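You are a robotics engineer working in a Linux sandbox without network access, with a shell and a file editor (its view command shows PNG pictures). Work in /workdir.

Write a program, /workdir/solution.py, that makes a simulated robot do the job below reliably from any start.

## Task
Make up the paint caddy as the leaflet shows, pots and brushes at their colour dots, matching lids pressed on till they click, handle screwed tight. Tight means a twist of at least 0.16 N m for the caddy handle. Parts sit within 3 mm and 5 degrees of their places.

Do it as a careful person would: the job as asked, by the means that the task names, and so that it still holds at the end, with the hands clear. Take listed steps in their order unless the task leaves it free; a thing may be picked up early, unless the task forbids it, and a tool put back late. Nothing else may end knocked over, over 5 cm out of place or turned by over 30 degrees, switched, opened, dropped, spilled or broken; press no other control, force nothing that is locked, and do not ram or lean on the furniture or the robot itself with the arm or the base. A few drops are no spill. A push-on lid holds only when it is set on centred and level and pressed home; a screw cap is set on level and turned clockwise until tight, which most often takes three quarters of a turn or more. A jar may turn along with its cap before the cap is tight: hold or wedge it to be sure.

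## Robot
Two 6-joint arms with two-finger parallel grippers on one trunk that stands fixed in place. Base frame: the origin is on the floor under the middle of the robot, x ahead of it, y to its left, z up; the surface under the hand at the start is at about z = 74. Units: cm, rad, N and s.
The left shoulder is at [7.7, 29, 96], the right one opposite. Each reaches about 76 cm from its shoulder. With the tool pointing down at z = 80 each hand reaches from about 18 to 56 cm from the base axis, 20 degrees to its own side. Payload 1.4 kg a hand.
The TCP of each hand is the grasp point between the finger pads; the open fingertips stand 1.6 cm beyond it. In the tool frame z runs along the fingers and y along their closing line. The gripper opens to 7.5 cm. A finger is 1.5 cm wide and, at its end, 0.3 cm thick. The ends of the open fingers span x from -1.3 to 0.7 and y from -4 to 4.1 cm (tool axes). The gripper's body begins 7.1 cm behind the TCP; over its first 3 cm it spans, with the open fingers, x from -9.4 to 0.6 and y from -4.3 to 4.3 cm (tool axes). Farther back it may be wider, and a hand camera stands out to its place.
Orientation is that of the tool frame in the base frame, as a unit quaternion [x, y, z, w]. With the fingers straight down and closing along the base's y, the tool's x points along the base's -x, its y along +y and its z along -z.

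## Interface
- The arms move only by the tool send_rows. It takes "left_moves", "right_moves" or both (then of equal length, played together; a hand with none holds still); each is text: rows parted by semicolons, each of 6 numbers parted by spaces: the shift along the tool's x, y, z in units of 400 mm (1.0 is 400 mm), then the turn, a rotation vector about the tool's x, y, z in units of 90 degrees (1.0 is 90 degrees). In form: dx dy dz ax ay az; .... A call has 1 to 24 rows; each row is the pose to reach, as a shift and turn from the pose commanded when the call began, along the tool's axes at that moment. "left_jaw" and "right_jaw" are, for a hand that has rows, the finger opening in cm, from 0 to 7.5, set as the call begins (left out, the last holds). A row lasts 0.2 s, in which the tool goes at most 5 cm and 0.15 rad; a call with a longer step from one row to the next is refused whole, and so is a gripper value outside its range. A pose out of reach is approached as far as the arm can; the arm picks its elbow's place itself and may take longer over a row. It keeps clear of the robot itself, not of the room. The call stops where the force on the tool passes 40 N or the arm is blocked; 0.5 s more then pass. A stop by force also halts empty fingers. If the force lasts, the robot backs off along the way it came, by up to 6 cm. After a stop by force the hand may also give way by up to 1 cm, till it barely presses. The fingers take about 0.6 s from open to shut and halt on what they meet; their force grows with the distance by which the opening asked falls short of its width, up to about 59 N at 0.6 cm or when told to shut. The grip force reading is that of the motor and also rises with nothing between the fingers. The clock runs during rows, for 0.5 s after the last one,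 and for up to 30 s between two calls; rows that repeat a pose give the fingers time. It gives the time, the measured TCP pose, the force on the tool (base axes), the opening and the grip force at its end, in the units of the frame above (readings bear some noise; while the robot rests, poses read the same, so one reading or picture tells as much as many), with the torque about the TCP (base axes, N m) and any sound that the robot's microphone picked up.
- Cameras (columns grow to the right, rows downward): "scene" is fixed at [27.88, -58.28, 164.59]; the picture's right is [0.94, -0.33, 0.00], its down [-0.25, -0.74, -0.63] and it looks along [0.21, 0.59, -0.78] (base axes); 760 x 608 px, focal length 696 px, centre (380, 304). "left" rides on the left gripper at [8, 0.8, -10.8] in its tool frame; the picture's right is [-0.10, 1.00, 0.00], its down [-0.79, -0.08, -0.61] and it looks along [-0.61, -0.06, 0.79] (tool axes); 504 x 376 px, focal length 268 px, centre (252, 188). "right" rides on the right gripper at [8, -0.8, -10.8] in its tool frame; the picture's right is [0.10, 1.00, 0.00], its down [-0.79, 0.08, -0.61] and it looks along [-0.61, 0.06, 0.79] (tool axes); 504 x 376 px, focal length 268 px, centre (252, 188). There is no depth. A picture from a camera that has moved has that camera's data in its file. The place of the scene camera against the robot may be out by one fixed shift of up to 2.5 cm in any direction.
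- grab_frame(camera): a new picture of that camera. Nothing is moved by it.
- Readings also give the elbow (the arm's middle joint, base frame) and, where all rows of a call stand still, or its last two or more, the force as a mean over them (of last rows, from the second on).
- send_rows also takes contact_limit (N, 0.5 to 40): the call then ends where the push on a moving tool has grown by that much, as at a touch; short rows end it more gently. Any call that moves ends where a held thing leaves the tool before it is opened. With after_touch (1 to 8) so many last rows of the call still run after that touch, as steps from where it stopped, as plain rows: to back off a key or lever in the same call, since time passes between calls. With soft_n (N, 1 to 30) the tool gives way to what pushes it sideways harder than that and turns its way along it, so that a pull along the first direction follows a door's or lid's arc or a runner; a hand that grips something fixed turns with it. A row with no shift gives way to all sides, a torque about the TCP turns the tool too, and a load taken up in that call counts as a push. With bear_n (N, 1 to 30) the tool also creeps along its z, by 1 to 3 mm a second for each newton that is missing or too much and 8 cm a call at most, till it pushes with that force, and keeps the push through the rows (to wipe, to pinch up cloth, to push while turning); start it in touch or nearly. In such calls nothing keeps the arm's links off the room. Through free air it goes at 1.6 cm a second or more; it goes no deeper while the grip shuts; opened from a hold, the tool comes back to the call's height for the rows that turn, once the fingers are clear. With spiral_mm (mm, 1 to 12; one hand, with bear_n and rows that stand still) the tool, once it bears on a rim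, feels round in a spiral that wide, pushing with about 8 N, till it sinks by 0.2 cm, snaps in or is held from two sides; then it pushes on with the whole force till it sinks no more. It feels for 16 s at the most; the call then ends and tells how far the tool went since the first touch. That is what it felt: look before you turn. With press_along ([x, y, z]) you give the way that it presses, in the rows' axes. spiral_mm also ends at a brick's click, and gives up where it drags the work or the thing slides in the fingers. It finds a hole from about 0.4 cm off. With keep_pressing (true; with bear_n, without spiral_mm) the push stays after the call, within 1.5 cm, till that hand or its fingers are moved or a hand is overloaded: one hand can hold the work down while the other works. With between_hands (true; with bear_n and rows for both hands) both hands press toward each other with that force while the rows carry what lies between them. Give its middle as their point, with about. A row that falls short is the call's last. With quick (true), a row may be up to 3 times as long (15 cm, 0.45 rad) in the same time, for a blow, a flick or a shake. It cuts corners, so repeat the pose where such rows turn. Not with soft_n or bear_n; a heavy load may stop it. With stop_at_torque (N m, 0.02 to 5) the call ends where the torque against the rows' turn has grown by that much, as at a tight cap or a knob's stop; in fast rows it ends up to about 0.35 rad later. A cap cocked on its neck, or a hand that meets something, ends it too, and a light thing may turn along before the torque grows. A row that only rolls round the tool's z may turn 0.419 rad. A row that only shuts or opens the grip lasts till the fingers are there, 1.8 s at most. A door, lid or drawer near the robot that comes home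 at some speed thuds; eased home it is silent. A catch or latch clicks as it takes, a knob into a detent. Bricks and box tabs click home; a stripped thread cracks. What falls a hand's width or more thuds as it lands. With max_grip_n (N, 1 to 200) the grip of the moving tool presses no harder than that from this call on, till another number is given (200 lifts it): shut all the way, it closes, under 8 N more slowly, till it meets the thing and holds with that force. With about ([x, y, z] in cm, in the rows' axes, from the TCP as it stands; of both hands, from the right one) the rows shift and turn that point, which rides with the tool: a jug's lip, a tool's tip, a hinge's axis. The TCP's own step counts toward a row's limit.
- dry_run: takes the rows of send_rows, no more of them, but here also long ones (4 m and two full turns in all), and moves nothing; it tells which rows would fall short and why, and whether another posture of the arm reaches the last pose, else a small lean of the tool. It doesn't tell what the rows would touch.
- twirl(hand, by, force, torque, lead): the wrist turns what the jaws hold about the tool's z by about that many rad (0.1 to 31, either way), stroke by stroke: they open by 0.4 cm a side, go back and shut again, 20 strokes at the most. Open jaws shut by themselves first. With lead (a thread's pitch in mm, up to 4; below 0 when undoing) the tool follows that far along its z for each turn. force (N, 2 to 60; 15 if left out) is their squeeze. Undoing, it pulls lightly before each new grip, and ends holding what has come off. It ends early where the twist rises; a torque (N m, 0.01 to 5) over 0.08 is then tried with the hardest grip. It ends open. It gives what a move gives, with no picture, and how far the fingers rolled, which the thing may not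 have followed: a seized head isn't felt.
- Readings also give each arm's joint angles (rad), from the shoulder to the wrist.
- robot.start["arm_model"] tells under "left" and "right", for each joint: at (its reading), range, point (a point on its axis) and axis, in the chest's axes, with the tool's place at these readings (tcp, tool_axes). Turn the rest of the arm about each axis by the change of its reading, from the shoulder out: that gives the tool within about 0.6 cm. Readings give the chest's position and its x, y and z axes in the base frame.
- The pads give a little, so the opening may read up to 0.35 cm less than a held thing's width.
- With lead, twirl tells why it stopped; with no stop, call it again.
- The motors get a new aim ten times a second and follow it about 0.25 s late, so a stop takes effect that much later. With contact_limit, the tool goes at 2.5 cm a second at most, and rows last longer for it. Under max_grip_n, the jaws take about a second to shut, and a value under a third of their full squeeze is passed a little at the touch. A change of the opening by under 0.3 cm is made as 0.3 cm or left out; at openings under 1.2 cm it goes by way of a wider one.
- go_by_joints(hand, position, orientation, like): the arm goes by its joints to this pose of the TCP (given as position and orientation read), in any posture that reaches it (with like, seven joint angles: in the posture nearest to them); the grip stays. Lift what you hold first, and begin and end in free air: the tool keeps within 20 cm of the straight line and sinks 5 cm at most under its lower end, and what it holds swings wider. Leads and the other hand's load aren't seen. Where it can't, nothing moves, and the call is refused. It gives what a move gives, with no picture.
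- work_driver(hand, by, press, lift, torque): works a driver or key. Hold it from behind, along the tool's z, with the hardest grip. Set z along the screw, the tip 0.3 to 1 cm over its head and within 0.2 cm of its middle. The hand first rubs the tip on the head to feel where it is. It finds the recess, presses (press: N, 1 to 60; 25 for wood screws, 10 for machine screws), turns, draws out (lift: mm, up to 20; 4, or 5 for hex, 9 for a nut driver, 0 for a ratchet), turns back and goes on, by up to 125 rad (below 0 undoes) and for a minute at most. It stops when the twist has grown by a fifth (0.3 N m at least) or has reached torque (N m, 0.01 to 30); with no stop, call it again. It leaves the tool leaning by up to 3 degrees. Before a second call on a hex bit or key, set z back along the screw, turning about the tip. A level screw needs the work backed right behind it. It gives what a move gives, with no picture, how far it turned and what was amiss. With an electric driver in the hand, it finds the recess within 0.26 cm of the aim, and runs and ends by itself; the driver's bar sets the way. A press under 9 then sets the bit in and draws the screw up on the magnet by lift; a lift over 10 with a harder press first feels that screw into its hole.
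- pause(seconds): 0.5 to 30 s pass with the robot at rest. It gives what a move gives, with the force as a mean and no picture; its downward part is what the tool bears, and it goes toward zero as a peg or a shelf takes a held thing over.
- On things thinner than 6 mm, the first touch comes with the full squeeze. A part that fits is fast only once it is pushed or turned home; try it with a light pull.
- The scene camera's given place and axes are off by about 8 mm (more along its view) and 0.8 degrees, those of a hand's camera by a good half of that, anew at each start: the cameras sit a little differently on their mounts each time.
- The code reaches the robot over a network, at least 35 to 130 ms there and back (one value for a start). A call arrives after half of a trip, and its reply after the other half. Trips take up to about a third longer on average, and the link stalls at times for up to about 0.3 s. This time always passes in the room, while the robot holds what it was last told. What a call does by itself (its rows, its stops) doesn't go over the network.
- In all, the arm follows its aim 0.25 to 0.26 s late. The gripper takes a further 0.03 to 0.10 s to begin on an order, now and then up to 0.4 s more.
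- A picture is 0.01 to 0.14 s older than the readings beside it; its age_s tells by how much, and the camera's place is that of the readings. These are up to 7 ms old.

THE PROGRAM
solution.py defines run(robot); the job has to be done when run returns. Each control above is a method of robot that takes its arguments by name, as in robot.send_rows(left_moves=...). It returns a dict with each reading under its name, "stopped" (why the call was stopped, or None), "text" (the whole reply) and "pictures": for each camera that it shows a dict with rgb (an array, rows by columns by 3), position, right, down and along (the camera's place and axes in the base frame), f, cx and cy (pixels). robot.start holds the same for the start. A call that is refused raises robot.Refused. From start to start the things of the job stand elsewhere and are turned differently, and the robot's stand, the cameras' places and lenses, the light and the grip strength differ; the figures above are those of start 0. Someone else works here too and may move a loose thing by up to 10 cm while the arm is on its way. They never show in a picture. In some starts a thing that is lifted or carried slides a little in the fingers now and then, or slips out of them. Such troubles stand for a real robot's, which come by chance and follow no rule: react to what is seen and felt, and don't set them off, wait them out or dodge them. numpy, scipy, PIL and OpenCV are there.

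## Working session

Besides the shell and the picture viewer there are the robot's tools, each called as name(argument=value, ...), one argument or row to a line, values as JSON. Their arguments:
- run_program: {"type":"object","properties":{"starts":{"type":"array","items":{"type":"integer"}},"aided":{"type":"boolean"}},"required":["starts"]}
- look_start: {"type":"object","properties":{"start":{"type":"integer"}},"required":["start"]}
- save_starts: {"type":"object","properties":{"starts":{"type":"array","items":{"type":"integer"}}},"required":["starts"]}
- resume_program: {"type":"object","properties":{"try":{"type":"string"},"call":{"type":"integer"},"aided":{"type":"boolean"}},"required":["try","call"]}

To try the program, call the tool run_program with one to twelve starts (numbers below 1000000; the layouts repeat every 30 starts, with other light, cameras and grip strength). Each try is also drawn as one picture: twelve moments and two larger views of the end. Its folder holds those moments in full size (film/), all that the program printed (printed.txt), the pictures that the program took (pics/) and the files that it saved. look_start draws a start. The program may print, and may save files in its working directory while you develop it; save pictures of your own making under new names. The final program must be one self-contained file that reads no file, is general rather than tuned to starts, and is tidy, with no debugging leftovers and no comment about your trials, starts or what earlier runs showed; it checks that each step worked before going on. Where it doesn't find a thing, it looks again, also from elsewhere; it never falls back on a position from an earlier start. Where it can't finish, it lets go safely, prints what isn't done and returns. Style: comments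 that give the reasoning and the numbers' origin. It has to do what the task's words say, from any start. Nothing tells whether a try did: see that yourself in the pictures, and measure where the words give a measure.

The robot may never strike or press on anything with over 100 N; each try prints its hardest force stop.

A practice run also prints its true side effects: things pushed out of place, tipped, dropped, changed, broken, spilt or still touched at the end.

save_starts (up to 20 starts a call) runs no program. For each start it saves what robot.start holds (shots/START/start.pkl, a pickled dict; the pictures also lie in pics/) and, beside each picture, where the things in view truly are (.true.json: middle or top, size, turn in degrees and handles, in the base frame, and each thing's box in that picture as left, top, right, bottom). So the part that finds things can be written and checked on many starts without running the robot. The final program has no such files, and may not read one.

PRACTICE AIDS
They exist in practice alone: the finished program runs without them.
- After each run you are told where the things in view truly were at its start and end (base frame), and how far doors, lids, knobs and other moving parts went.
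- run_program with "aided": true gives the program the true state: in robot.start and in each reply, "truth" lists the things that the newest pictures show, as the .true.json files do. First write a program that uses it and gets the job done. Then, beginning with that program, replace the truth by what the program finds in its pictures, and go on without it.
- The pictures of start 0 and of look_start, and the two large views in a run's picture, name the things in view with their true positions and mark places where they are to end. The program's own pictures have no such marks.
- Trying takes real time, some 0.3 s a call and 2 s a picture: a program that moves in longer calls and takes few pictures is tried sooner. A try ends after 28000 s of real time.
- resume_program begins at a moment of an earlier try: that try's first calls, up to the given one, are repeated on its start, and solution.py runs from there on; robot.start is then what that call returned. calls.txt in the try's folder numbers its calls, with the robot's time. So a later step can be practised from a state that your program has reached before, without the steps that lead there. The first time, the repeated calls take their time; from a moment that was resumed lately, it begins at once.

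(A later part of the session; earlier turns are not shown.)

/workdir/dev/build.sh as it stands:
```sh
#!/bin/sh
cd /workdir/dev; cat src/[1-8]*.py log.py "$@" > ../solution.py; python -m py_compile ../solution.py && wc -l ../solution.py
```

```bash
cd /workdir/dev; cat src/70_bench.py; cat expH.py aid.py log.py
```

```text
# ---------------------------------------------------------------- the work place

class Bench:
    """What is known of the work place, and the arms' ways through it."""

    def __init__(self, robot):
        self.robot = robot
        self.arms = {side: Arm(robot, side) for side in ('left', 'right')}
        self.arms['left'].other, self.arms['right'].other = self.arms['right'], self.arms['left']
        self.things = {(kind, colour): Thing(kind, colour) for kind, colour in KIT}
        self.caddy = self.finder = None
        self.rack = []
        self.surveyed = False
        self.doubts = 0  # how many pictures have lately not shown the caddy where it should be

    # -- what is in the way

    def fixtures(self):
        found = []
        if self.caddy:
            caddy, (p, R) = self.caddy, self.caddy.mat
            found.append(Box(caddy.p, caddy.R, (*DECK_BOX[0], -4), (*DECK_BOX[1], 0), ground=True))
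            found.append(Box(p, R, (*MAT_BOX[0], -6), (*MAT_BOX[1], MAT - DECK), ground=True))
            found.append(Box(p, R, (22, -50, -4), (40, 50, 40)))  # the leaflet's stand behind the mat
            found += [Ball(caddy.at(STUD, DECK + 0.8), 0.5), Ball(p + R @ np.r_[PEG, MAT + 0.9 - DECK], 0.45)]
        if not self.surveyed:  # anything as tall as a brush may stand anywhere
            found.append(Box(np.zeros(3), np.eye(3), (18, -80, 60), (90, 80, MAT + 17)))
        return found + self.rack

    def standing(self, but=()):
        """The things that have been seen and are in no hand."""
        return [thing for thing in self.things.values() if thing.p is not None and thing.held is None and thing not in but]

    def known(self, but=()):
        return [thing for thing in self.standing(but) if not thing.lost]

    def loads(self):
        for arm in self.arms.values():
            if arm.load:
                arm.load.p, arm.load.R = arm.load_pose()
        return [arm.load for arm in self.arms.values() if arm.load]

    def other_arm(self, arm):
        other = arm.other
        p, R = other.pose()
        hand = [Ball(p + R @ b[:3], b[3]) for b in np.array([(-1, 0, -1, 4.5), (-4, 0, -8, 8), (-4, 0, -15, 5), (8, 0, -12, 3)])]
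        return hand + [Ball(middle, radius + 1) for middle, radius in zip(arm_middles(*other.chain(other.q)[:2]), ARM_RADII)]

    def obstacles(self, arm):
        return self.other_arm(arm) + self.fixtures() + self.standing() + [load for load in self.loads() if load is not arm.load]

    def travel(self, arm, goal, jaw=None):
        for _ in range(3):  # a load that has slid down in the fingers is lifted clear first
            if arm.load and clearance(arm, arm.q, arm.load.balls(*arm.load.held), self.obstacles(arm)) < 0:
                arm.back_off(UP, 3)
        arm.move(route(arm, goal, self.obstacles(arm), max(jaw or 0, arm.gap)), jaw=jaw)

    def park(self, arm):
        """Draws the arm back to its own side, clear of the other's work and of the table."""
        side = np.sign(arm.kin.base[1])
        goal = arm.kin.solve(arm.kin.base + [24, 16 * side, 5], aim(35 * side, 5))
        self.loads()
        if np.abs(goal - arm.q).max() > 0.1:
            self.travel(arm, goal)

    # -- looking

    def viewpoint(self, arm, target, distance, slope, swing=0, roll=0, hiding=(), unlike=()):
        """Readings at which the camera sees `target` in the free half of its picture, from about that distance, that
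        many degrees off the vertical and that far round from the line to the shoulder. Nothing `hiding` may stand in
        the way, and the line of sight has to differ by 28 degrees from that of the views `unlike`."""
        radial = deg(np.arctan2(*(target - arm.kin.base)[1::-1]))
        grid = np.array(list(itertools.product(range(-60, 61, 15), range(-30, 41, 6), (-10, 0, 10), (0.85, 1, 1.15, 1.35, 1.6))))
        sight = unit(arm.mount[1] @ [0, -0.2, 1])  # 11 degrees above the picture's middle, as the fingers fill the bottom
        R = aim(radial + swing + grid[:, 0], slope - deg(np.arccos(sight[2])) + grid[:, 1], roll + grid[:, 2])
        q = arm.readings_for(target - R @ arm.mount[0] - (R @ sight) * distance * grid[:, 3:], R)
        cost = (grid[:, 0] / 30) ** 2 + (grid[:, 1] / 14) ** 2 + (grid[:, 2] / 15) ** 2 + (np.log(grid[:, 3]) / 0.22) ** 2
        rays = target - (R @ sight)[:, None] * np.arange(1.5, 0.8 * distance, 0.7)[:, None]
        room = np.min([o.distance(rays).min(1) for o in hiding] + [np.full(len(q), 1.2)], 0)
        cost, open_view = cost + ((1.2 - room) / 0.5) ** 2, room > 0.4
        for view in unlike:
            open_view &= R @ sight @ unit(target - view.p) < np.cos(rad(28))
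        order = [i for i in np.argsort(cost) if open_view[i] and arm.kin.margin(q[i]) >= 0.08]
        obstacles = self.obstacles(arm)
        for i in range(0, min(len(order), 400), 40):
            some = q[order[i:i + 40]]
            clear = clearance(arm, some, hand_balls(arm, 7.5), obstacles) > 2.5
            if clear.any():
                return some[clear][0]
        raise Trouble('no place to look from')

    def look(self, arm, rough=False):
        """A picture; where it shows the caddy, it also refines the arm's model and tells if the caddy has been shifted."""
        view = arm.look()
        self.loads()
        for hull in hand_hulls(arm.other):
            if ((hull - view.p) @ view.R[:, 2]).min() > 1:
                view.cover(hull)
        view.caddy = self.caddy
        if not self.caddy:
            return view
        free = view.covered([hull for thing in self.known() + self.loads() for hull in thing.hulls()])
        fit = self.caddy.measure(free, False)
        if fit.matched < (0.8 if rough else 0.6) * fit.visible and (rough or fit.visible > 120):
            fit = max(fit, self.caddy.measure(free, True), key=lambda fit: fit.matched)
        if DEBUG > 1 or DEBUG and fit.visible > 60 and fit.matched < .7 * fit.visible: print('  look', arm.side, fit.matched, fit.visible)
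        # The arm's model errs by under 0.8 cm; what is farther off is no fault of its.
        if fit.matched > max(50, 0.6 * fit.visible) and (rough or self.caddy.apart(self.caddy.level(free, fit)) < 0.8):
            arm.note(view, fit, self.caddy.p, self.caddy.R)
            arm.locate(view)
            # What the model still misses is the same for the caddy and the hand in this picture, and drops out.
            free.p, free.R = view.p, view.R
            view.caddy = copy.copy(self.caddy)
            view.caddy.p, view.caddy.R = align([free], self.caddy.outline, self.caddy.p, self.caddy.R,
                                               spread((0.25, 0.25, 0.15), (0.25, 0.25, 0.4)), (5, 3, 2, 2), 7)[:2]
        elif self.surveyed and fit.visible > 85 and not 0.3 < fit.matched / fit.visible < 0.6:
            self.doubts += 1
            if self.doubts == 1:
                raise Trouble('the caddy is not seen where it was')
        return view

    def follow_caddy(self):
        """Looks at the caddy with each hand. If both see it shifted alike, it is taken there with all that is in it."""
        caddy, seen = self.caddy, []
        for arm in self.arms.values():
            self.park(arm.other)
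            self.travel(arm, self.viewpoint(arm, caddy.at(DECK_BOX.mean(0)), 40, 35))
            view = arm.look()
            fit = max((caddy.measure(view, rough) for rough in (False, True)), key=lambda fit: fit.matched)
            if DEBUG: print('  caddy', fit.matched, fit.visible, caddy.level(view, fit).p - caddy.p)
            if fit.matched > 110:
                seen.append(caddy.level(view, fit))
        if len(seen) == 2 and seen[0].apart(seen[1]) < 1 and min(map(caddy.apart, seen)) > 0.5:
            caddy.p, caddy.R = (seen[0].p + seen[1].p) / 2, rot('z', heading_of(seen[0].R + seen[1].R))
            for thing in self.things.values():
                if thing.placed:
                    self.seat(thing)

    def seat(self, thing):
        thing.p, thing.R = self.caddy.at(thing.home, SEAT[thing.kind]), np.eye(3)
        thing.placed, thing.lost, thing.views = True, False, []

    # -- the first look round

    def find_caddy(self):
        """Looks for the caddy from the scene camera and, if an arm is in the way, from the hands."""
        left, right = self.arms.values()
        for arm, y in ((None, 0), (left, 15), (right, -10), (left, 35), (right, -30)):
            if arm:
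                self.park(arm.other)
                self.travel(arm, self.viewpoint(arm, np.array([50, y, DECK]), 42, 35))
            view = arm.look() if arm else View(self.robot.grab_frame(camera='scene')['pictures']['scene'])
            score, xy, heading = Caddy.search(view, (50, 0), 45, rad(np.arange(-180, 180, 6)))
            fit = Caddy(xy, heading).measure(view, True)
            if score > 0.4 and fit.matched > max(200, 0.7 * fit.visible):
                ray = fit.p - view.p
                self.caddy = Caddy((view.p + ray * (DECK - view.p[2]) / ray[2])[:2], heading_of(fit.R))
                return
        raise Trouble('the caddy is not to be seen')

    def calibrate(self, arm):
        """Looks at the caddy in postures that differ in every joint, with the fingers at several openings."""
        self.park(arm.other)
        middle = self.caddy.at(DECK_BOX.mean(0))
        views = []
        for distance, slope, swing, roll, jaw in ((40, 35, 0, 0, 7.5), (36, 30, 40, 15, 3.5), (34, 55, 20, -20, 0.0),
                                                  (36, 35, -40, -10, 5.5), (42, 60, -15, 20, 1.5), (32, 45, 0, 0, 0.0)):
            views += self.peek(arm, middle, distance, slope, swing, jaw, rough=True, roll=roll)
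            if len(views) in (1, 4):
                arm.fit_fingers(views)
        arm.fit_fingers(views)
        if len(arm.sightings) < 4:
            raise Trouble('the %s hand does not see the caddy well enough' % arm.side)
        return views

    def peek(self, arm, target, distance, slope, swing, jaw=0, rough=False, **wishes):
        """A list with one picture of `target`, or with none if the hand can't get there."""
        try:
            goal = self.viewpoint(arm, target, distance, slope, swing, **wishes)
            path = route(arm, goal, self.obstacles(arm), max(jaw, arm.gap))
        except Trouble:
            return []
        arm.move(path, jaw=jaw)
        return [self.look(arm, rough)]

    def scan(self, arm):
        """Pictures of the arm's half of the table, each part of it from two directions at least."""
        self.park(arm.other)
        side, (p, R) = np.sign(arm.kin.base[1]), self.caddy.mat
        return [view for x, y, slope, swing in ((-20, 12, 15, 0), (-22, 34, 15, 0), (-6, 40, 30, -25), (10, 34, 42, 20), (10, 22, 42, -25), (-6, 22, 25, 25))
                for view in self.peek(arm, p + R @ (x, side * y - 4, MAT - DECK), 34, slope, side * swing)]

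    def read_dots(self, views):
        """Gives each pot, lid and brush the well or hole whose dot has its colour."""
        for kinds, colours, places, dots in ((('pot', 'lid'), PAINTS, WELLS, WELL_DOTS), (('brush',), BRUSHES, HOLES, HOLE_DOTS)):
            P = np.array([self.caddy.at(dot) for dot in dots])
            tones = np.array([np.where(view.shows(view.project(P))[:, None], self.finder.tones(view).at(view.project(P)), np.nan) for view in views])
            wanted = np.array([Tones.of(colour) for colour in colours])
            # Least squares: the wood that blurs into the small dots shifts them all alike, and so changes nothing.
            misses = np.sum((wanted[:, None] - np.nanmedian(tones, 0)) ** 2, -1)
            if DEBUG: print('dots', linear_sum_assignment(misses)[1], misses.round(2).tolist() if len(dots) == 3 else '')
            for colour, i in zip(colours, linear_sum_assignment(misses)[1]):
                for kind in kinds:
                    self.things[kind, colour].home = places[i]
        self.things['beaker', 'grey'].home, self.things['handle', 'brown'].home = BEAKER_WELL, STUD

    def find_rack(self):
        """The brushes' rack, a block of 12 by 3 by 3 cm, lies along the row of those that stand in it."""
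        feet = np.array([t.p for t in self.known() if t.kind == 'brush' and t.R[2, 2] > 0.9 and not t.placed])
        if len(feet) == 3 or len(feet) == 2 and not self.rack:
            along = max((b - a for a, b in itertools.combinations(feet, 2)), key=norm)
            half = 6 if len(feet) == 3 else 8
            self.rack = [Box(np.r_[feet.mean(0)[:2], MAT], rot('z', np.arctan2(along[1], along[0])), (-half, -1.5, 0), (half, 1.5, 3))]

    def survey(self):
        if not self.caddy:
            self.find_caddy()
        views = [view for side in ('right', 'left') for step in (self.calibrate, self.scan) for view in step(self.arms[side])]
        for view in views:
            view.arm.locate(view)
        self.finder = Finder(self.caddy, views)
        self.read_dots(views)
        missing = self.finder.assign(views, list(self.things.values()), self.caddy.p, 80, [])
        if missing:
            self.finder.assign(self.scan(self.arms['left']) + self.scan(self.arms['right']), missing, self.caddy.p, 80, self.known())
        self.find_rack()
        self.surveyed = True

    # -- keeping track

    def search(self, thing):
        """Finds a thing that is not where it was: first round that place, then all over the table."""
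        if DEBUG: print('search', thing.name)
        thing.fallen = True
        near = self.caddy.p if thing.p is None else np.r_[thing.p[:2], min(thing.p[2], self.caddy.ground(thing.p) + 4)]
        views, arms = [], sorted(self.arms.values(), key=lambda arm: norm(arm.kin.base - near))
        for arm in arms:
            self.park(arm.other)
            for distance, slope, swing in ((32, 30, -25), (32, 45, 25), (40, 15, 0)):
                views += self.peek(arm, near, distance, slope, swing, 7.5)
                if len(views) > 1 and not self.finder.assign(views, [thing], near, 22, self.known(), 0.55):
                    return self.find_rack()
            views += self.scan(arm)
            for slope, swing in ((20, -20), (40, 20)):
                views += self.peek(arm, self.caddy.at(DECK_BOX.mean(0)), 32, slope, swing, 7.5)
            if not self.finder.assign(views, [thing], self.caddy.p, 80, self.known(), 0.5 if arm is arms[0] else SURE):
                return self.find_rack()
        thing.missed += 1
        raise Trouble('the %s is not to be seen' % thing.name)

    def strays(self):
        """The things that may stand in the way unseen; one that a search has already missed is let be."""
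        return [thing for thing in self.standing() if thing.lost and not thing.missed]

    def review(self, view, target):
        """Marks the things near `target` that should plainly show in this picture and do not."""
        for thing in self.known([target]):
            if not thing.placed and norm(thing.p - target.p) < 16:
                others = self.known([thing])
                for seeing in self.finder.seeing([view], thing.p, others):
                    if seeing.shows(seeing.project(thing.shape.outline(seeing, thing.p, thing.R)[0])).mean() > 0.8:
                        score = self.finder.follow(view, thing, others)[0]
                        thing.lost = score < 0.3
                        if DEBUG and score < .45: print('  review', thing.name, '%.2f' % score)

    def confirm(self, view, thing):
        """Fits the thing in a close picture. False if it is gone, or lies so differently that the grasp has to be chosen anew."""
        finder, others, before = self.finder, self.known([thing]), (thing.p, thing.R)
        score, p, R = finder.follow(view, thing, others)
        if DEBUG: print('  confirm %.2f' % score, p - thing.p, deg(rotvec(R @ thing.R.T)))
        if score < 0.3:
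            thing.lost = True
            finder.assign([view], [thing], thing.p, 13, others, 0.6)
            return False
        # One picture from near by, with the earlier ones from other sides, tells best how it stands.
        views = [view] + (thing.views[:3] if norm(p - thing.p) < 1.3 else [])
        same = finder.refine(views, thing, p, R, others, 0.3)[0] + 0.04
        for rival, q, axes in finder.candidates(views, thing, p, 2, others):
            if rival > same and axes[:, 2] @ R[:, 2] < 0.98:
                if DEBUG: print('  rival %.2f %.2f' % (rival, same), q - p, axes[:, 2])
                _, p, R = finder.refine([view], thing, q, axes, others, 0.4)
                same = rival
        p, R = finder.oriented(views, thing, p, R, others)
        axis = R[:, 2] @ before[1]
        thing.p, thing.R, thing.views = p, before[1] @ upright(axis), views  # the grasp's azimuth counts from the old axes
        return norm(p - before[0]) < 0.8 and axis[2] > np.cos(rad(10))
DEBUG=1
def main(b):
    b.work(); b.finish()

ORG=np.array([54.7,29.4,DECK])
def tname(n): return tuple(n.replace('paint pot','pot').replace('pot lid','lid').replace('paintbrush','brush').replace('rinse','grey').replace('caddy','brown').split()[::-1])
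def tell(b,th):
    robot=b.robot; tr=[t for t in robot.log[-1]['r'].get('truth') or [] if tname(t['name'])==(th.kind,th.colour)]
    if not tr: return
    off=[t for t in robot.start['truth'] if t['name']=='orange paintbrush'][0]['centre'][1]; t=tr[0]
    print('    TRUE',np.array(t['centre'])-ORG-[0,off,0]-np.r_[th.home,0],'tilt',t['tilt'],'yaw',t['yaw'],t['foot_top_z'])
def keep(b,robot):
    robot.save(caddy=b.caddy.mat,arms={s:dict(errors=a.errors,sightings=a.sightings,mount=a.mount,ff=tuple(a.finger_fit or ()),trail=a.trail) for s,a in b.arms.items()},views=getattr(b,'kept',[]))
_look=Bench.look
def look_(self,arm,rough=False):
    v=_look(self,arm,rough); K=self.__dict__.setdefault('kept',[])
    K.append((arm.side,dict(rgb=cv2.imencode('.png',v.rgb.astype(np.uint8))[1],hidden=cv2.imencode('.png',v.hidden)[1],p=v.p,R=v.R,f=v.f,centre=v.centre,gap=v.gap,tool=v.tool,state=v.state,call=len(self.robot.log),cad=v.caddy and (v.caddy.p,v.caddy.R),
        load=arm.load and (arm.load.kind,arm.load.colour,arm.load.held),things={k:(t.p,t.R,t.lost,t.placed) for k,t in self.things.items()})))
    if self.surveyed: print('  [v%d c%d]'%(len(K)-1,len(self.robot.log)),end='')
    return v
Bench.look=look_
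import os,contextlib,traceback
START=int(os.getcwd().split('start')[-1]) if 'start' in os.getcwd() else 0
def run(robot):
    np.set_printoptions(precision=2,suppress=True,linewidth=200)
    with open('out.txt','w',buffering=1) as f, contextlib.redirect_stdout(f), contextlib.redirect_stderr(f):
        robot=Logged(robot); b=Job(robot)
        try: main(b)
        except Exception: traceback.print_exc()
        finally: keep(b,robot)


import pickle, time
class Logged:
    def __init__(s,robot): s.r=robot; s.start=robot.start; s.Refused=robot.Refused; s.log=[]; s.note=None
    def __getattr__(s,name):
        def f(**kw):
            r=getattr(s.r,name)(**kw)
            q={k:v for k,v in r.items() if k!='pictures'}; q['pictures']={c:{a:b for a,b in p.items() if a!='rgb'} for c,p in r['pictures'].items()}
            s.log.append(dict(call=name,kw=kw,r=q,note=s.note,t=time.time())); return r
        return f
    def save(s,**kw): pickle.dump(dict(start=s.start,log=s.log,**kw),open('log.pkl','wb'))
```

```bash
cd /workdir/dev; sed -n 24,85p src/80_skills.py; cat src/55_grasp.py
```

```text
            poses += [(p + height * UP, R) for p in spots for height, R in thing.lying(12)]
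        return poses

    def pick(self, thing, hop):
        """Takes the thing and lifts it; False if a close look shows that the grasp has to be chosen anew."""
        arm, grip, held = hop.arm, hop.grip, in_hand(hop.grip, np.array(hop.lean))

        def tool():
            R = thing.R @ aim(hop.azimuth, hop.lean)
            return thing.p - R @ held[0], R
        p, R = tool()
        self.travel(arm, arm.path(p + 5 * way_out(R), R), min(grip.width + OPENING + 1, 7.5))
        view = self.look(arm)
        self.review(view, thing)
        if not self.confirm(view, thing) or any(norm(t.p - thing.p) < 16 for t in self.strays()):
            return False
        p, R = tool()
        tips = p + np.vstack([finger(side, grip.width)[:4] for side in (-1, 1)]) @ R.T
        # The thing rests on the ground, so its height in the picture tells how far the arm's model is off here.
        foot = np.vstack(thing.hulls())
        rise = np.clip(np.min(foot[:, 2] - self.caddy.ground(foot)), -0.6, 0.6) if thing.kind == 'lid' else 0
        height = np.min(tips[:, 2] - self.caddy.ground(tips)) - rise
        p = p + max(0.2 - height, 0) * UP
        for goal in (p + 1.5 * way_out(R), p):
            arm.move(arm.line(goal, R), jaw=grip.width + OPENING)
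            if norm(arm.pose()[0] - goal) > 1.3:
                thing.lost = True
                self.withdraw(arm, grip.width + OPENING)
                raise Trouble('the hand met something on its way to the %s' % thing.name)
        arm.trim(np.zeros(3), p, 0.12, 2)
        if height < 0.35:  # a flat thing: the ground sets the height better than the arm can
            arm.press(np.tile(arm.path(p - 0.3 * UP, R), (3, 1)), np.array(grip.pad), -1.0 * UP)
            if arm.reply[arm.side + '_force'][2] > 11:  # fingertips that bear harder than this catch as they shut
                arm.relax()
        at = arm.pose()[0] - p
        arm.grip(0, max_grip_n=grip.force)
        arm.send([arm.command] * 3)
        if DEBUG: print('  at', at, 'gap', arm.gap, arm.reply[arm.side + '_gripper_force'])
        p, R = arm.pose()
        if not grip.width - 0.5 < arm.gap < grip.width + 0.3:
            gap, thing.lost = arm.gap, True
            self.withdraw(arm, grip.width + OPENING)
            raise Trouble('the fingers shut to %.1f cm, not on the %s' % (gap, thing.name))
        thing.held, arm.load = ((R.T @ (thing.p - p)) * [1, 0, 1], held[1]), thing
        thing.grip, thing.views, thing.fallen, thing.placed = grip, [], False, False
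        if not thing.threaded:
            arm.move(arm.line(p + grip.lift * UP, R))
        self.feel(arm, self.look(arm))
        return True

    def holds(self, arm):
        return arm.gap > arm.load.grip.width - 0.55

    def feel(self, arm, view):
        """Measures how the load lies in the fingers, from the hand's own picture."""
        thing = arm.load
        if not self.holds(arm):
            raise Trouble('the %s is no longer in the fingers' % thing.name)
        self.finder.tones(view)  # this takes the camera's place in the room, so it comes first
        views, (p, R), pad = [view.seen_from(*view.tool)], thing.held, np.array(thing.grip.pad)

        def fitted(angle, slide):


# ---------------------------------------------------------------- choosing grasps

# All things are round, so a grasp is just how far the fingers lean from the thing's axis (0: from its top, 90: from
# its side); from which side they come (the azimuth) is free, at picking and again at placing.
LEANS = np.arange(-60, 241, 5)
AZIMUTHS = np.arange(0, 360, 10)
Grip = collections.namedtuple('Grip', 'pad height width force lean lift')
# The thing's axis passes through the point `pad` (tool axes) at `height` over its middle. Then its width (cm), the
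# squeeze (N), the lean that suits it best and how far it is lifted at first (cm).
GRIPS = {
    'pot': Grip((0.1, 0, 0.8), 0.7, 3.6, 35, 20, 5),
    'lid': Grip((0.3, 0, 1.25), 0.03, 4.0, 30, 20, 4),
    'beaker': Grip((0.1, 0, 0.7), 1.9, 5.0, 40, 30, 5),
    'brush': Grip((0.1, 0, 0.7), 0.0, 0.9, 50, 65, 6),
    'handle': Grip((0.1, 0, 0.7), 4.1, 3.1, 45, 40, 4),
}
# Holds elsewhere along it, only for bringing a thing within reach of its proper grip.
SPARE_GRIPS = {'pot': [GRIPS['pot']._replace(height=-0.9)], 'beaker': [GRIPS['beaker']._replace(height=-1.9)],
               'handle': [GRIPS['handle']._replace(height=0.0, width=1.4), GRIPS['handle']._replace(height=-4.2, width=1.8)],
               'brush': [GRIPS['brush']._replace(height=height) for height in (-5.5, -2.7, 2.5)]}
OPENING = 1.6  # how much wider than the thing the fingers come down


def in_hand(grip, lean):
    """A thing's middle and axes in tool axes, for any array of leans."""
    R = np.swapaxes(aim(0, lean), -1, -2)
    return grip.pad - grip.height * R[..., 2], R


def fits_hand(thing, grip, lean):
    """Whether the thing stays clear of the palm and, beside that, of the camera."""
    x, _, z, _ = thing.balls(*in_hand(grip, lean)).T
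    return np.all((z > -4.3) | (x > 2) & (z > -7))


def way_out(R):
    """The direction in which the open hand comes and goes: half up, half along the fingers."""
    return unit(UP - R[..., 2])


def postures(arm, grip, p, R, held, obstacles, tilt=0, spare=1):
    """The cost of holding a thing at p and R, for each way `held` in the hand and each azimuth; infinite where it can't be.

    It also has to be possible to come and go, to lift the thing, and to lean it toward the hand by `tilt` degrees.
    Plans keep some room to `spare`, since the thing never lies in the fingers quite as planned.
    With `obstacles` None, only the joints' ranges count.
    """
    spun, back = R @ rot('z', rad(AZIMUTHS)), np.swapaxes(held[1], -1, -2)[:, None]
    axes, tilted = spun @ back, spun @ rot('y', -rad(tilt)) @ back
    tcp = p - apply(axes, held[0][:, None])
    leaning = p + 0.5 * UP - apply(tilted, held[0][:, None])
    # Not from below, and closing about level.
    possible = (axes[..., 2, 2] < 0.25 - 0.15 * spare) & (np.abs(axes[..., 2, 1]) < 0.7 - 0.15 * spare)
    tcp, axes, leaning, tilted = tcp[possible], axes[possible], leaning[possible], tilted[possible]
    q = arm.readings_for(np.stack([tcp, tcp + 2 * way_out(axes), tcp + 5 * way_out(axes), tcp + grip.lift * UP, leaning]),
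                         np.stack([axes] * 4 + [tilted]))
    margin = arm.kin.margin(q).min(0)
    room, good = np.full(len(tcp), 6.0), margin > 0.02 + 0.03 * spare
    if good.any() and obstacles is not None:
        room[good] = clearance(arm, q[:, good], hand_balls(arm, grip.width + OPENING, False), obstacles, 1.1).min(0)
    cost = np.full(possible.shape, np.inf)
    # The arm's model is best near the middle of the wrist's range, and a level closing line slips least.
    cost[possible] = np.where(good & (room > 0.5 * spare - 0.1), 3 * np.maximum(1 - margin / 0.2, 0) ** 2 + 4 * np.maximum(1 - room / 1.4, 0) ** 2
                              + (q[0, :, 4] / 0.9) ** 2 + (q[0, :, 5] / 2) ** 2 + (axes[:, 2, 1] / 0.4) ** 2, np.inf)
    return cost


Hop = collections.namedtuple('Hop', 'arm grip lean azimuth rest cost')  # `rest` is None if the thing goes straight to its place
REGRASP = 3.0  # the cost of setting a thing down on the way
TILTS = {'pot': 10, 'beaker': 10, 'lid': 8}  # degrees by which these lean as they are put in or on


def cheapest(cost, places, aside):
    """The total and the stops of the best way from stop 0 to stop 1 in four hops at most, given the cost of holding the
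    thing at each stop in each manner. A hop keeps its manner. With `aside` the direct hop is ruled out."""
    steps = np.array([(row + cost).min(1) for row in cost]) + REGRASP + 0.02 * norm(places[:, None] - places, axis=-1)
    steps[:, 0] = np.inf
    steps[0, 1] += np.inf if aside else 0
    left, ways = steps[:, 1], [[stop, 1] for stop in range(len(cost))]
    for _ in range(3):
        total = steps + left
        ways = [[stop] + ways[then] if total[stop, then] < left[stop] else ways[stop] for stop, then in enumerate(total.argmin(1))]
        left = np.minimum(left, total.min(1))
    return left[0], ways[0]


def plan(arms, thing, grips, goal, obstacles, rests, failures=0, aside=False):
    """The first hop of the cheapest way to the pose `goal`, or None; rests() gives the poses where it may be set down.

    After failures the costs are shuffled a little, so that another way is tried. With `aside` it must go to a rest first.
    """
    groups = [(arm, grip, [lean for lean in LEANS if fits_hand(thing, grip, lean)]) for grip in grips for arm in arms]
    manners = [(arm, grip, lean) for arm, grip, leans in groups for lean in leans]

    def costs(stop, obstacles, tilt=0):
        return np.concatenate([postures(arm, grip, *stop, in_hand(grip, np.array(leans)), obstacles, tilt) for arm, grip, leans in groups])
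    stops = [(thing.p, thing.R), goal]
    first = costs(stops[0], obstacles)
    first += np.random.default_rng(failures).uniform(0, min(failures, 3), first.shape)
    # The last hop has to be exact, so it takes the proper grip, near its best lean.
    liking = [((lean - grip.lean) / 30) ** 2 if grip is GRIPS[thing.kind] else np.inf for _, grip, lean in manners]
    cost = np.array([first.min(1), costs(goal, obstacles, TILTS.get(thing.kind, 0)).min(1) + liking])
    total, way = cheapest(cost, np.array([thing.p, goal[0]]), aside)
    if total > 2 * REGRASP + 1.5 and np.isfinite(cost.min(1)).all():
        stops += rests()
        # Clearances take long to work out, so that is done only for the rests that lie on the best way so far.
        cost, unchecked = np.vstack([cost] + [costs(stop, None).min(1) for stop in stops[2:]]), set(range(2, len(stops)))
        while True:
            total, way = cheapest(cost, np.array([p for p, _ in stops]), aside)
            if not np.isfinite(total) or not unchecked.intersection(way):
                break
            for stop in unchecked.intersection(way):
                cost[stop] = costs(stops[stop], obstacles).min(1)
            unchecked -= set(way)
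    if not np.isfinite(total):
        return None
    manner = (cost[0] + cost[way[1]]).argmin()
    hop = Hop(*manners[manner], AZIMUTHS[first[manner].argmin()], None if way[1] == 1 else stops[way[1]], total)
    if DEBUG: print(thing.name, 'plan %.1f' % total, hop.arm.side, hop.grip.height, hop.lean, hop.azimuth, len(way) - 1, hop.rest and (hop.rest[0].round(0), hop.rest[1][:, 2]))
    return hop
```

View /workdir/runs/030_start207/film.png

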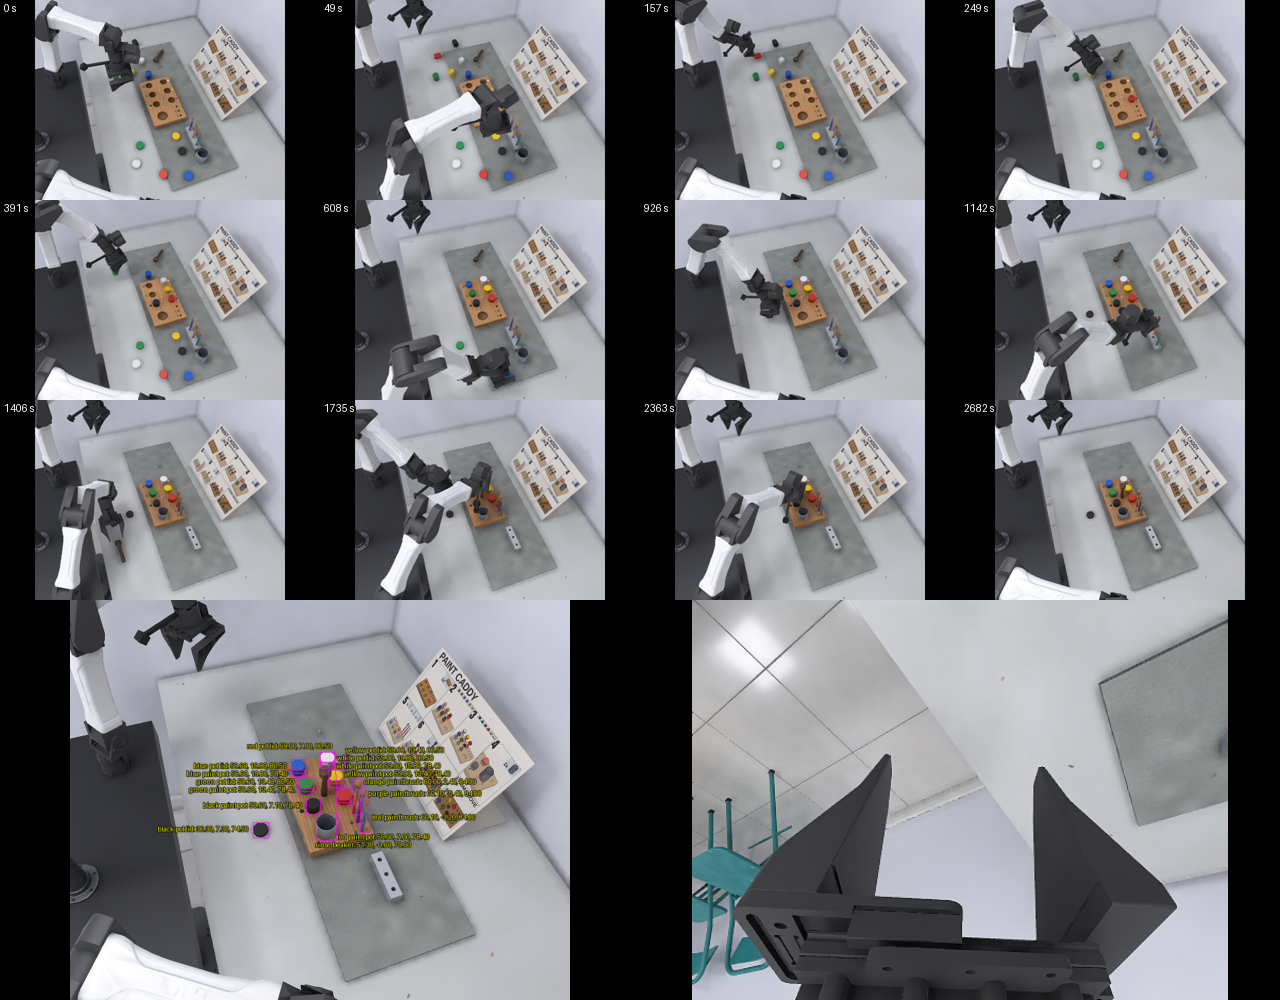

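```bash
cd /workdir/dev; ./build.sh aid.py expH.py; ls /workdir/runs/030_start207/pics | wc -l;  ls /workdir/runs/030_start207/pics | head -5; head -c 1500 /workdir/runs/030_start207/calls.txt
```

```text
2339 ../solution.py
446
000_left.json
000_left.png
000_right.json
000_right.png
000_scene.json
1 0.1 s grab_frame
2 4.6 s send_rows
3 9.3 s send_rows
4 10.4 s pause
5 10.5 s grab_frame
6 13.3 s send_rows
7 14.5 s pause
8 14.6 s grab_frame
9 16.9 s send_rows
10 18.0 s pause
11 18.2 s grab_frame
12 21.7 s send_rows
13 22.8 s pause
14 23.0 s grab_frame
15 26.4 s send_rows
16 27.5 s pause
17 27.6 s grab_frame
18 31.2 s send_rows
19 32.3 s pause
20 32.4 s grab_frame
21 35.4 s send_rows
22 36.6 s pause
23 36.7 s grab_frame
24 39.6 s send_rows
25 40.7 s pause
26 40.9 s grab_frame
27 44.0 s send_rows
28 45.2 s pause
29 45.3 s grab_frame
30 49.0 s send_rows
31 50.2 s pause
32 50.3 s grab_frame
33 54.3 s send_rows
34 55.4 s pause
35 55.6 s grab_frame
36 59.7 s send_rows
37 60.9 s pause
38 61.0 s grab_frame
39 65.2 s send_rows
40 69.0 s send_rows
41 70.2 s pause
42 70.3 s grab_frame
43 74.2 s send_rows
44 75.3 s pause
45 75.5 s grab_frame
46 78.8 s send_rows
47 80.0 s pause
48 80.1 s grab_frame
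49 84.0 s send_rows
50 85.2 s pause
51 85.3 s grab_frame
52 89.3 s send_rows
53 90.5 s pause
54 90.6 s grab_frame
55 93.6 s send_rows
56 94.7 s pause
57 94.8 s grab_frame
58 97.8 s send_rows
59 99.0 s pause
60 99.1 s grab_frame
61 102.2 s send_rows
62 103.3 s pause
63 103.4 s grab_frame
64 106.2 s send_rows
65 107.3 s pause
66 107.4 s grab_frame
67 111.2 s send_rows
68 112.3 s pause
69 112.4 s grab_frame
70 116.0 s send_rows
71 117.1 s pause
72 117.2 s grab_frame
73 120.8 s send_rows
74 121.9 s pause
75 122.0 s grab_frame
76 156.8 s send_rows
77 158.0 s pause
78 158.2 s grab_frame
79 160.6
```

run_program(
  starts=[207,200,205],
  aided=true,
)

```text
start 207: the program ran to its end; ended at 2618 s after 1599 calls; force stops 0; side effects: none; picture: runs/031_start207/film.png
truly, at the start (base frame, cm): white paint pot middle [52.2, 39.8, 77.0], turned -140.0 degrees; yellow paint pot middle [43.9, 32.8, 77.0], turned 122.0 degrees; blue paint pot middle [52.8, 28.1, 77.0], turned 89.0 degrees; green paint pot middle [34.9, 33.4, 76.1], turned 121.0 degrees; black paint pot middle [53.1, 57.7, 75.8], turned 2.0 degrees; orange paintbrush middle [61.2, -16.0, 83.3], turned -90.0 degrees; purple paintbrush middle [61.2, -12.0, 83.3], turned -90.0 degrees; teal paintbrush middle [61.2, -20.0, 83.3], turned -90.0 degrees; rinse beaker middle [61.1, -25.5, 78.2], turned -178.0 degrees; white pot lid middle [32.2, -18.6, 74.5], turned 140.0 degrees; yellow pot lid middle [54.2, -12.0, 75.4], turned -90.0 degrees; red pot lid middle [42.3, -27.1, 75.1], turned -82.0 degrees; blue pot lid middle [52.4, -31.4, 75.4], turned -64.0 degrees; green pot lid middle [36.3, -10.6, 74.5], turned -126.0 degrees; black pot lid middle [54.2, -20.0, 75.4], turned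 -90.0 degrees; caddy handle middle [63.8, 41.8, 76.2], turned 46.0 degrees
truly, at the end (base frame, cm): white paint pot middle [59.1, 19.8, 78.4], turned -169.0 degrees; yellow paint pot middle [59.0, 13.3, 78.4], turned 95.0 degrees; red paint pot middle [59.0, 7.0, 78.4], turned 56.0 degrees; blue paint pot middle [50.5, 19.7, 78.4], turned 79.0 degrees; green paint pot middle [50.6, 13.4, 78.4], turned 100.0 degrees; black paint pot middle [50.6, 7.1, 78.4], turned -11.0 degrees; orange paintbrush middle [60.1, 2.4, 84.0], turned -51.0 degrees; purple paintbrush middle [60.0, -0.4, 84.0], turned -32.0 degrees; teal paintbrush middle [60.1, -3.2, 84.0], turned -29.0 degrees; rinse beaker middle [51.3, -0.6, 79.6], turned 151.0 degrees; white pot lid middle [59.1, 19.8, 80.5], turned -170.0 degrees; yellow pot lid middle [59.0, 13.3, 80.5], turned -66.0 degrees; red pot lid middle [59.0, 7.0, 80.5], turned -14.0 degrees; blue pot lid middle [50.5, 19.7, 80.5], turned -20.0 degrees; green pot lid middle [50.6, 13.4, 80.5], turned -95.0 degrees; black pot lid middle [36.2, 7.3, 74.5], turned -109.0 degrees

start 200: the program ran to its end; ended at 2515 s after 1570 calls; force stops 0; side effects: none; picture: runs/031_start200/film.png
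truly, at the start (base frame, cm): white paint pot middle [53.4, 35.8, 77.0], turned 101.0 degrees; yellow paint pot middle [44.1, 27.1, 77.0], turned -33.0 degrees; red paint pot middle [39.4, 48.0, 75.8], turned -94.0 degrees; blue paint pot middle [54.7, 30.0, 77.0], turned -90.0 degrees; green paint pot middle [30.7, 21.9, 76.1], turned -122.0 degrees; black paint pot middle [57.0, 56.7, 75.8], turned -4.0 degrees; orange paintbrush middle [61.2, -16.0, 83.3], turned -90.0 degrees; purple paintbrush middle [61.2, -12.0, 83.3], turned -90.0 degrees; teal paintbrush middle [61.2, -20.0, 83.3], turned -90.0 degrees; rinse beaker middle [70.0, -27.8, 78.2], turned 49.0 degrees; white pot lid middle [47.6, -16.2, 75.4], turned 177.0 degrees; yellow pot lid middle [55.4, -10.5, 75.4], turned -159.0 degrees; red pot lid middle [28.2, -15.9, 74.5], turned -14.0 degrees; blue pot lid middle [51.9, -29.3, 75.4], turned -70.0 degrees; green pot lid middle [31.3, -6.1, 74.5], turned -171.0 degrees; black pot lid middle [54.2, -20.0, 75.4], turned -90.0 degrees
truly, at the end (base frame, cm): white paint pot middle [59.0, 19.8, 78.4], turned 77.0 degrees; yellow paint pot middle [59.0, 13.3, 78.4], turned -53.0 degrees; red paint pot middle [59.0, 6.9, 78.4], turned -105.0 degrees; blue paint pot middle [50.7, 19.9, 78.4], turned -98.0 degrees; green paint pot middle [50.6, 13.3, 78.4], turned -102.0 degrees; black paint pot middle [50.6, 7.1, 78.4], turned -12.0 degrees; orange paintbrush middle [60.0, 2.4, 84.0], turned -51.0 degrees; purple paintbrush middle [60.0, -0.4, 84.0], turned -37.0 degrees; teal paintbrush middle [59.9, -3.2, 84.0], turned -24.0 degrees; rinse beaker middle [51.1, -0.6, 79.6], turned 84.0 degrees; white pot lid middle [59.0, 19.8, 80.5], turned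 -144.0 degrees; yellow pot lid middle [59.0, 13.3, 80.5], turned -157.0 degrees; red pot lid middle [59.0, 6.9, 80.5], turned 33.0 degrees; blue pot lid middle [50.7, 19.9, 80.5], turned -38.0 degrees; green pot lid middle [50.6, 13.3, 80.5], turned -139.0 degrees; black pot lid middle [32.8, 4.0, 74.5], turned -116.0 degrees

start 205: the program ran to its end; ended at 1424 s after 836 calls; force stops 0; side effects: none; picture: runs/031_start205/film.png
truly, at the start (base frame, cm): white paint pot middle [54.7, 43.0, 77.0], turned -90.0 degrees; yellow paint pot middle [46.7, 35.0, 77.0], turned -90.0 degrees; red paint pot middle [27.8, 43.8, 76.1], turned 102.0 degrees; blue paint pot middle [54.7, 35.0, 77.0], turned -90.0 degrees; green paint pot middle [46.7, 43.0, 77.0], turned -90.0 degrees; black paint pot middle [48.6, 56.8, 77.0], turned -180.0 degrees; orange paintbrush middle [61.2, -11.0, 83.3], turned -90.0 degrees; purple paintbrush middle [61.2, -7.0, 83.3], turned -90.0 degrees; teal paintbrush middle [61.2, -15.0, 83.3], turned -90.0 degrees; rinse beaker middle [62.2, -20.5, 78.2], turned 41.0 degrees; white pot lid middle [45.9, -17.8, 75.4], turned -122.0 degrees; yellow pot lid middle [53.4, -7.9, 75.4], turned -145.0 degrees; blue pot lid middle [55.1, -28.5, 75.4], turned -163.0 degrees; green pot lid middle [45.7, -10.3, 75.4], turned 103.0 degrees; black pot lid middle [54.2, -15.0, 75.4], turned -90.0 degrees; caddy handle middle [69.7, 44.8, 76.2], turned 128.0 degrees
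truly, at the end (base frame, cm): white paint pot middle [59.0, 24.9, 78.4], turned -100.0 degrees; yellow paint pot middle [59.0, 18.4, 78.4], turned -107.0 degrees; red paint pot middle [58.9, 12.0, 78.4], turned 7.0 degrees; blue paint pot middle [50.6, 24.8, 78.4], turned -100.0 degrees; green paint pot middle [50.6, 18.4, 78.4], turned -119.0 degrees; black paint pot middle [50.6, 12.1, 78.4], turned 126.0 degrees; orange paintbrush middle [60.0, 7.4, 84.0], turned -50.0 degrees; purple paintbrush middle [60.1, 4.7, 84.0], turned -37.0 degrees; teal paintbrush middle [60.0, 1.8, 84.0], turned -27.0 degrees; rinse beaker middle [51.2, 4.5, 79.6], turned 32.0 degrees; white pot lid middle [59.0, 24.9, 80.5], turned -77.0 degrees; yellow pot lid middle [59.0, 18.4, 80.5], turned -122.0 degrees; red pot lid middle [58.9, 12.0, 80.5], turned 145.0 degrees; blue pot lid middle [50.6, 24.8, 80.5], turned -76.0 degrees; green pot lid middle [50.6, 18.4, 80.5], turned 130.0 degrees; black pot lid middle [50.6, 12.1, 80.5], turned -71.0 degrees
```

```bash
cd /workdir/runs; grep -n -i "black" 031_start207/out.txt | head -30; echo; grep -n -i "black" 031_start200/out.txt | head -30; echo; tail -30 031_start205/out.txt | cut -c1-200
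```

```text
14:  found black pot 0.91 [-1.64 44.22 -2.55] [ 0.03 -1.    0.01]
15:  found black lid 0.86 [ -0.52 -33.44  -2.91] [ 0. -0.  1.]
56:black pot plan 8.0 left 0.7 60 240 1 None
63:  [v42 c202]  in place? black pot 65 86 0.66 [-0.    0.02 -0.06] [ 0.01 -0.01  1.  ]
65:== black pot True clock 362
162:black lid plan 4.2 right 0.03 35 10 1 None
172:the black lid does not go over the neck of its pot
180:the black lid does not go over the neck of its pot
188:the black lid does not go over the neck of its pot
196:the black lid does not go over the neck of its pot
200:black lid plan 3.7 left 0.03 20 320 1 None
210:the black lid does not go over the neck of its pot
218:the black lid does not go over the neck of its pot
226:the black lid does not go over the neck of its pot
234:the black lid does not go over the neck of its pot
238:black lid plan 3.9 left 0.03 20 310 1 None
248:the black lid does not go over the neck of its pot
256:the black lid does not go over the neck of its pot
264:the black lid does not go over the neck of its pot
272:the black lid does not go over the neck of its pot
274:== black lid False clock 1050
391:  [v143 c1089]  [v144 c1092]  [v145 c1096]  [v146 c1099]  in place? black pot 168 228 0.63 [ 0.03  0.04 -0.02] [-0.   -0.05  1.  ]
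412:black lid plan 4.2 right 0.03 35 50 1 None
422:the black lid does not go over the neck of its pot
430:the black lid does not go over the neck of its pot
438:the black lid does not go over the neck of its pot
446:the black lid does not go over the neck of its pot
450:black lid plan 4.4 right 0.03 40 50 1 None
460:the black lid does not go over the neck of its pot
468:the black lid does not go over the neck of its pot

14:  found black pot 0.93 [ 2.19 43.25 -2.43] [-0.08 -1.    0.02]
15:  found black lid 0.97 [ -0.49 -33.4   -2.94] [ 0. -0.  1.]
63:black pot plan 8.6 left 0.7 60 270 1 None
70:  [v43 c225]  in place? black pot 80 102 0.39 [-0.25  0.16  0.1 ] [-0.02  0.01  1.  ]
72:== black pot True clock 413
166:black lid plan 4.2 right 0.03 35 10 1 None
176:the black lid does not go over the neck of its pot
184:the black lid does not go over the neck of its pot
192:the black lid does not go over the neck of its pot
200:the black lid does not go over the neck of its pot
204:black lid plan 3.8 left 0.03 20 320 1 None
214:the black lid does not go over the neck of its pot
224:the black lid did not click
234:the black lid did not click
244:the black lid did not click
248:black lid plan 3.9 left 0.03 20 310 1 None
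258:the black lid does not go over the neck of its pot
266:the black lid does not go over the neck of its pot
274:the black lid does not go over the neck of its pot
282:the black lid does not go over the neck of its pot
284:== black lid False clock 1051
392:  [v140 c1064]  [v141 c1067]  [v142 c1071]  [v143 c1074]  in place? black pot 179 238 0.63 [ 0.03 -0.01  0.01] [-0.02 -0.02  1.  ]
413:black lid plan 4.2 right 0.03 35 50 1 None
423:the black lid does not go over the neck of its pot
431:the black lid does not go over the neck of its pot
439:the black lid does not go over the neck of its pot
447:the black lid does not go over the neck of its pot
451:black lid plan 4.5 right 0.03 40 50 1 None
461:the black lid does not go over the neck of its pot
469:the black lid does not go over the neck of its pot

  in place? teal brush 171 171 0.56 [ 0.01 -0.03 -0.21] [-0. -0.  1.]
    TRUE [-0.   0.   5.6] tilt 0 yaw -27.0 [75.6, 92.4]
  in place? grey beaker 248 328 0.68 [-0.04 -0.01 -0.09] [0.04 0.02 1.  ]
    TRUE [0.  0.1 1.2] tilt 0 yaw 32.0 [76.3, 82.9]
  in place? brown handle 255 262 0.48 [ 0.01  0.02 -0.03] [ 0. -0.  1.]
  [v120 c819]  [v121 c822]  in place? purple brush 130 130 0.43 [-0.04  0.07 -0.15] [ 0.01 -0.    1.  ]
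    TRUE [0.1 0.1 5.6] tilt 0 yaw -37.0 [75.6, 92.4]
== purple brush True clock 1393
  [v122 c825]  [v123 c828]  [v124 c832]  [v125 c835]  in place? red lid 148 162 0.67 [-0.04 -0.09 -0.01] [ 0.01 -0.    1.  ]
    TRUE [-0.   0.   2.1] tilt 0 yaw 145.0 [79.9, 81.0]
  in place? yellow lid 116 134 0.65 [ 0.06 -0.04  0.02] [-0. -0.  1.]
    TRUE [0.1 0.  2.1] tilt 0 yaw -122.0 [79.9, 81.0]
  in place? white lid 141 161 0.79 [0.08 0.04 0.06] [-0.01 -0.03  1.  ]
    TRUE [0.1 0.1 2.1] tilt 0 yaw -77.0 [79.9, 81.0]
  in place? black lid 176 217 0.62 [ 0.12  0.11 -0.04] [ 0.   -0.01  1.  ]
    TRUE [0.1 0.1 2.1] tilt 0 yaw -71.0 [79.9, 81.0]
  in place? green lid 181 212 0.59 [ 0.08 -0.08 -0.02] [0.01 0.   1.  ]
    TRUE [0.1 0.  2.1] tilt 0 yaw 130.0 [79.9, 81.0]
  in place? blue lid 178 199 0.75 [ 0.1  -0.05 -0.  ] [ 0.01 -0.    1.  ]
    TRUE [0.1 0.  2.1] tilt 0 yaw -76.0 [79.9, 81.0]
  in place? orange brush 127 127 0.81 [ 0.01 -0.01 -0.26] [-0. -0.  1.]
    TRUE [-0.   0.   5.6] tilt 0 yaw -50.0 [75.6, 92.4]
  in place? purple brush 141 141 0.14 [ 0.06  0.04 -0.27] [ 0. -0.  1.]
    TRUE [0.1 0.1 5.6] tilt 0 yaw -37.0 [75.6, 92.4]
  in place? teal brush 169 169 0.55 [ 0.04  0.   -0.24] [0. 0. 1.]
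    TRUE [-0.   0.   5.6] tilt 0 yaw -27.0 [75.6, 92.4]
  in place? grey beaker 248 327 0.68 [-0.05 -0.   -0.09] [0.04 0.02 1.  ]
    TRUE [0.  0.1 1.2] tilt 0 yaw 32.0 [76.3, 82.9]
  in place? brown handle 251 261 0.47 [ 0.01  0.03 -0.04] [-0. -0.  1.]
Not in place: purple brush
```

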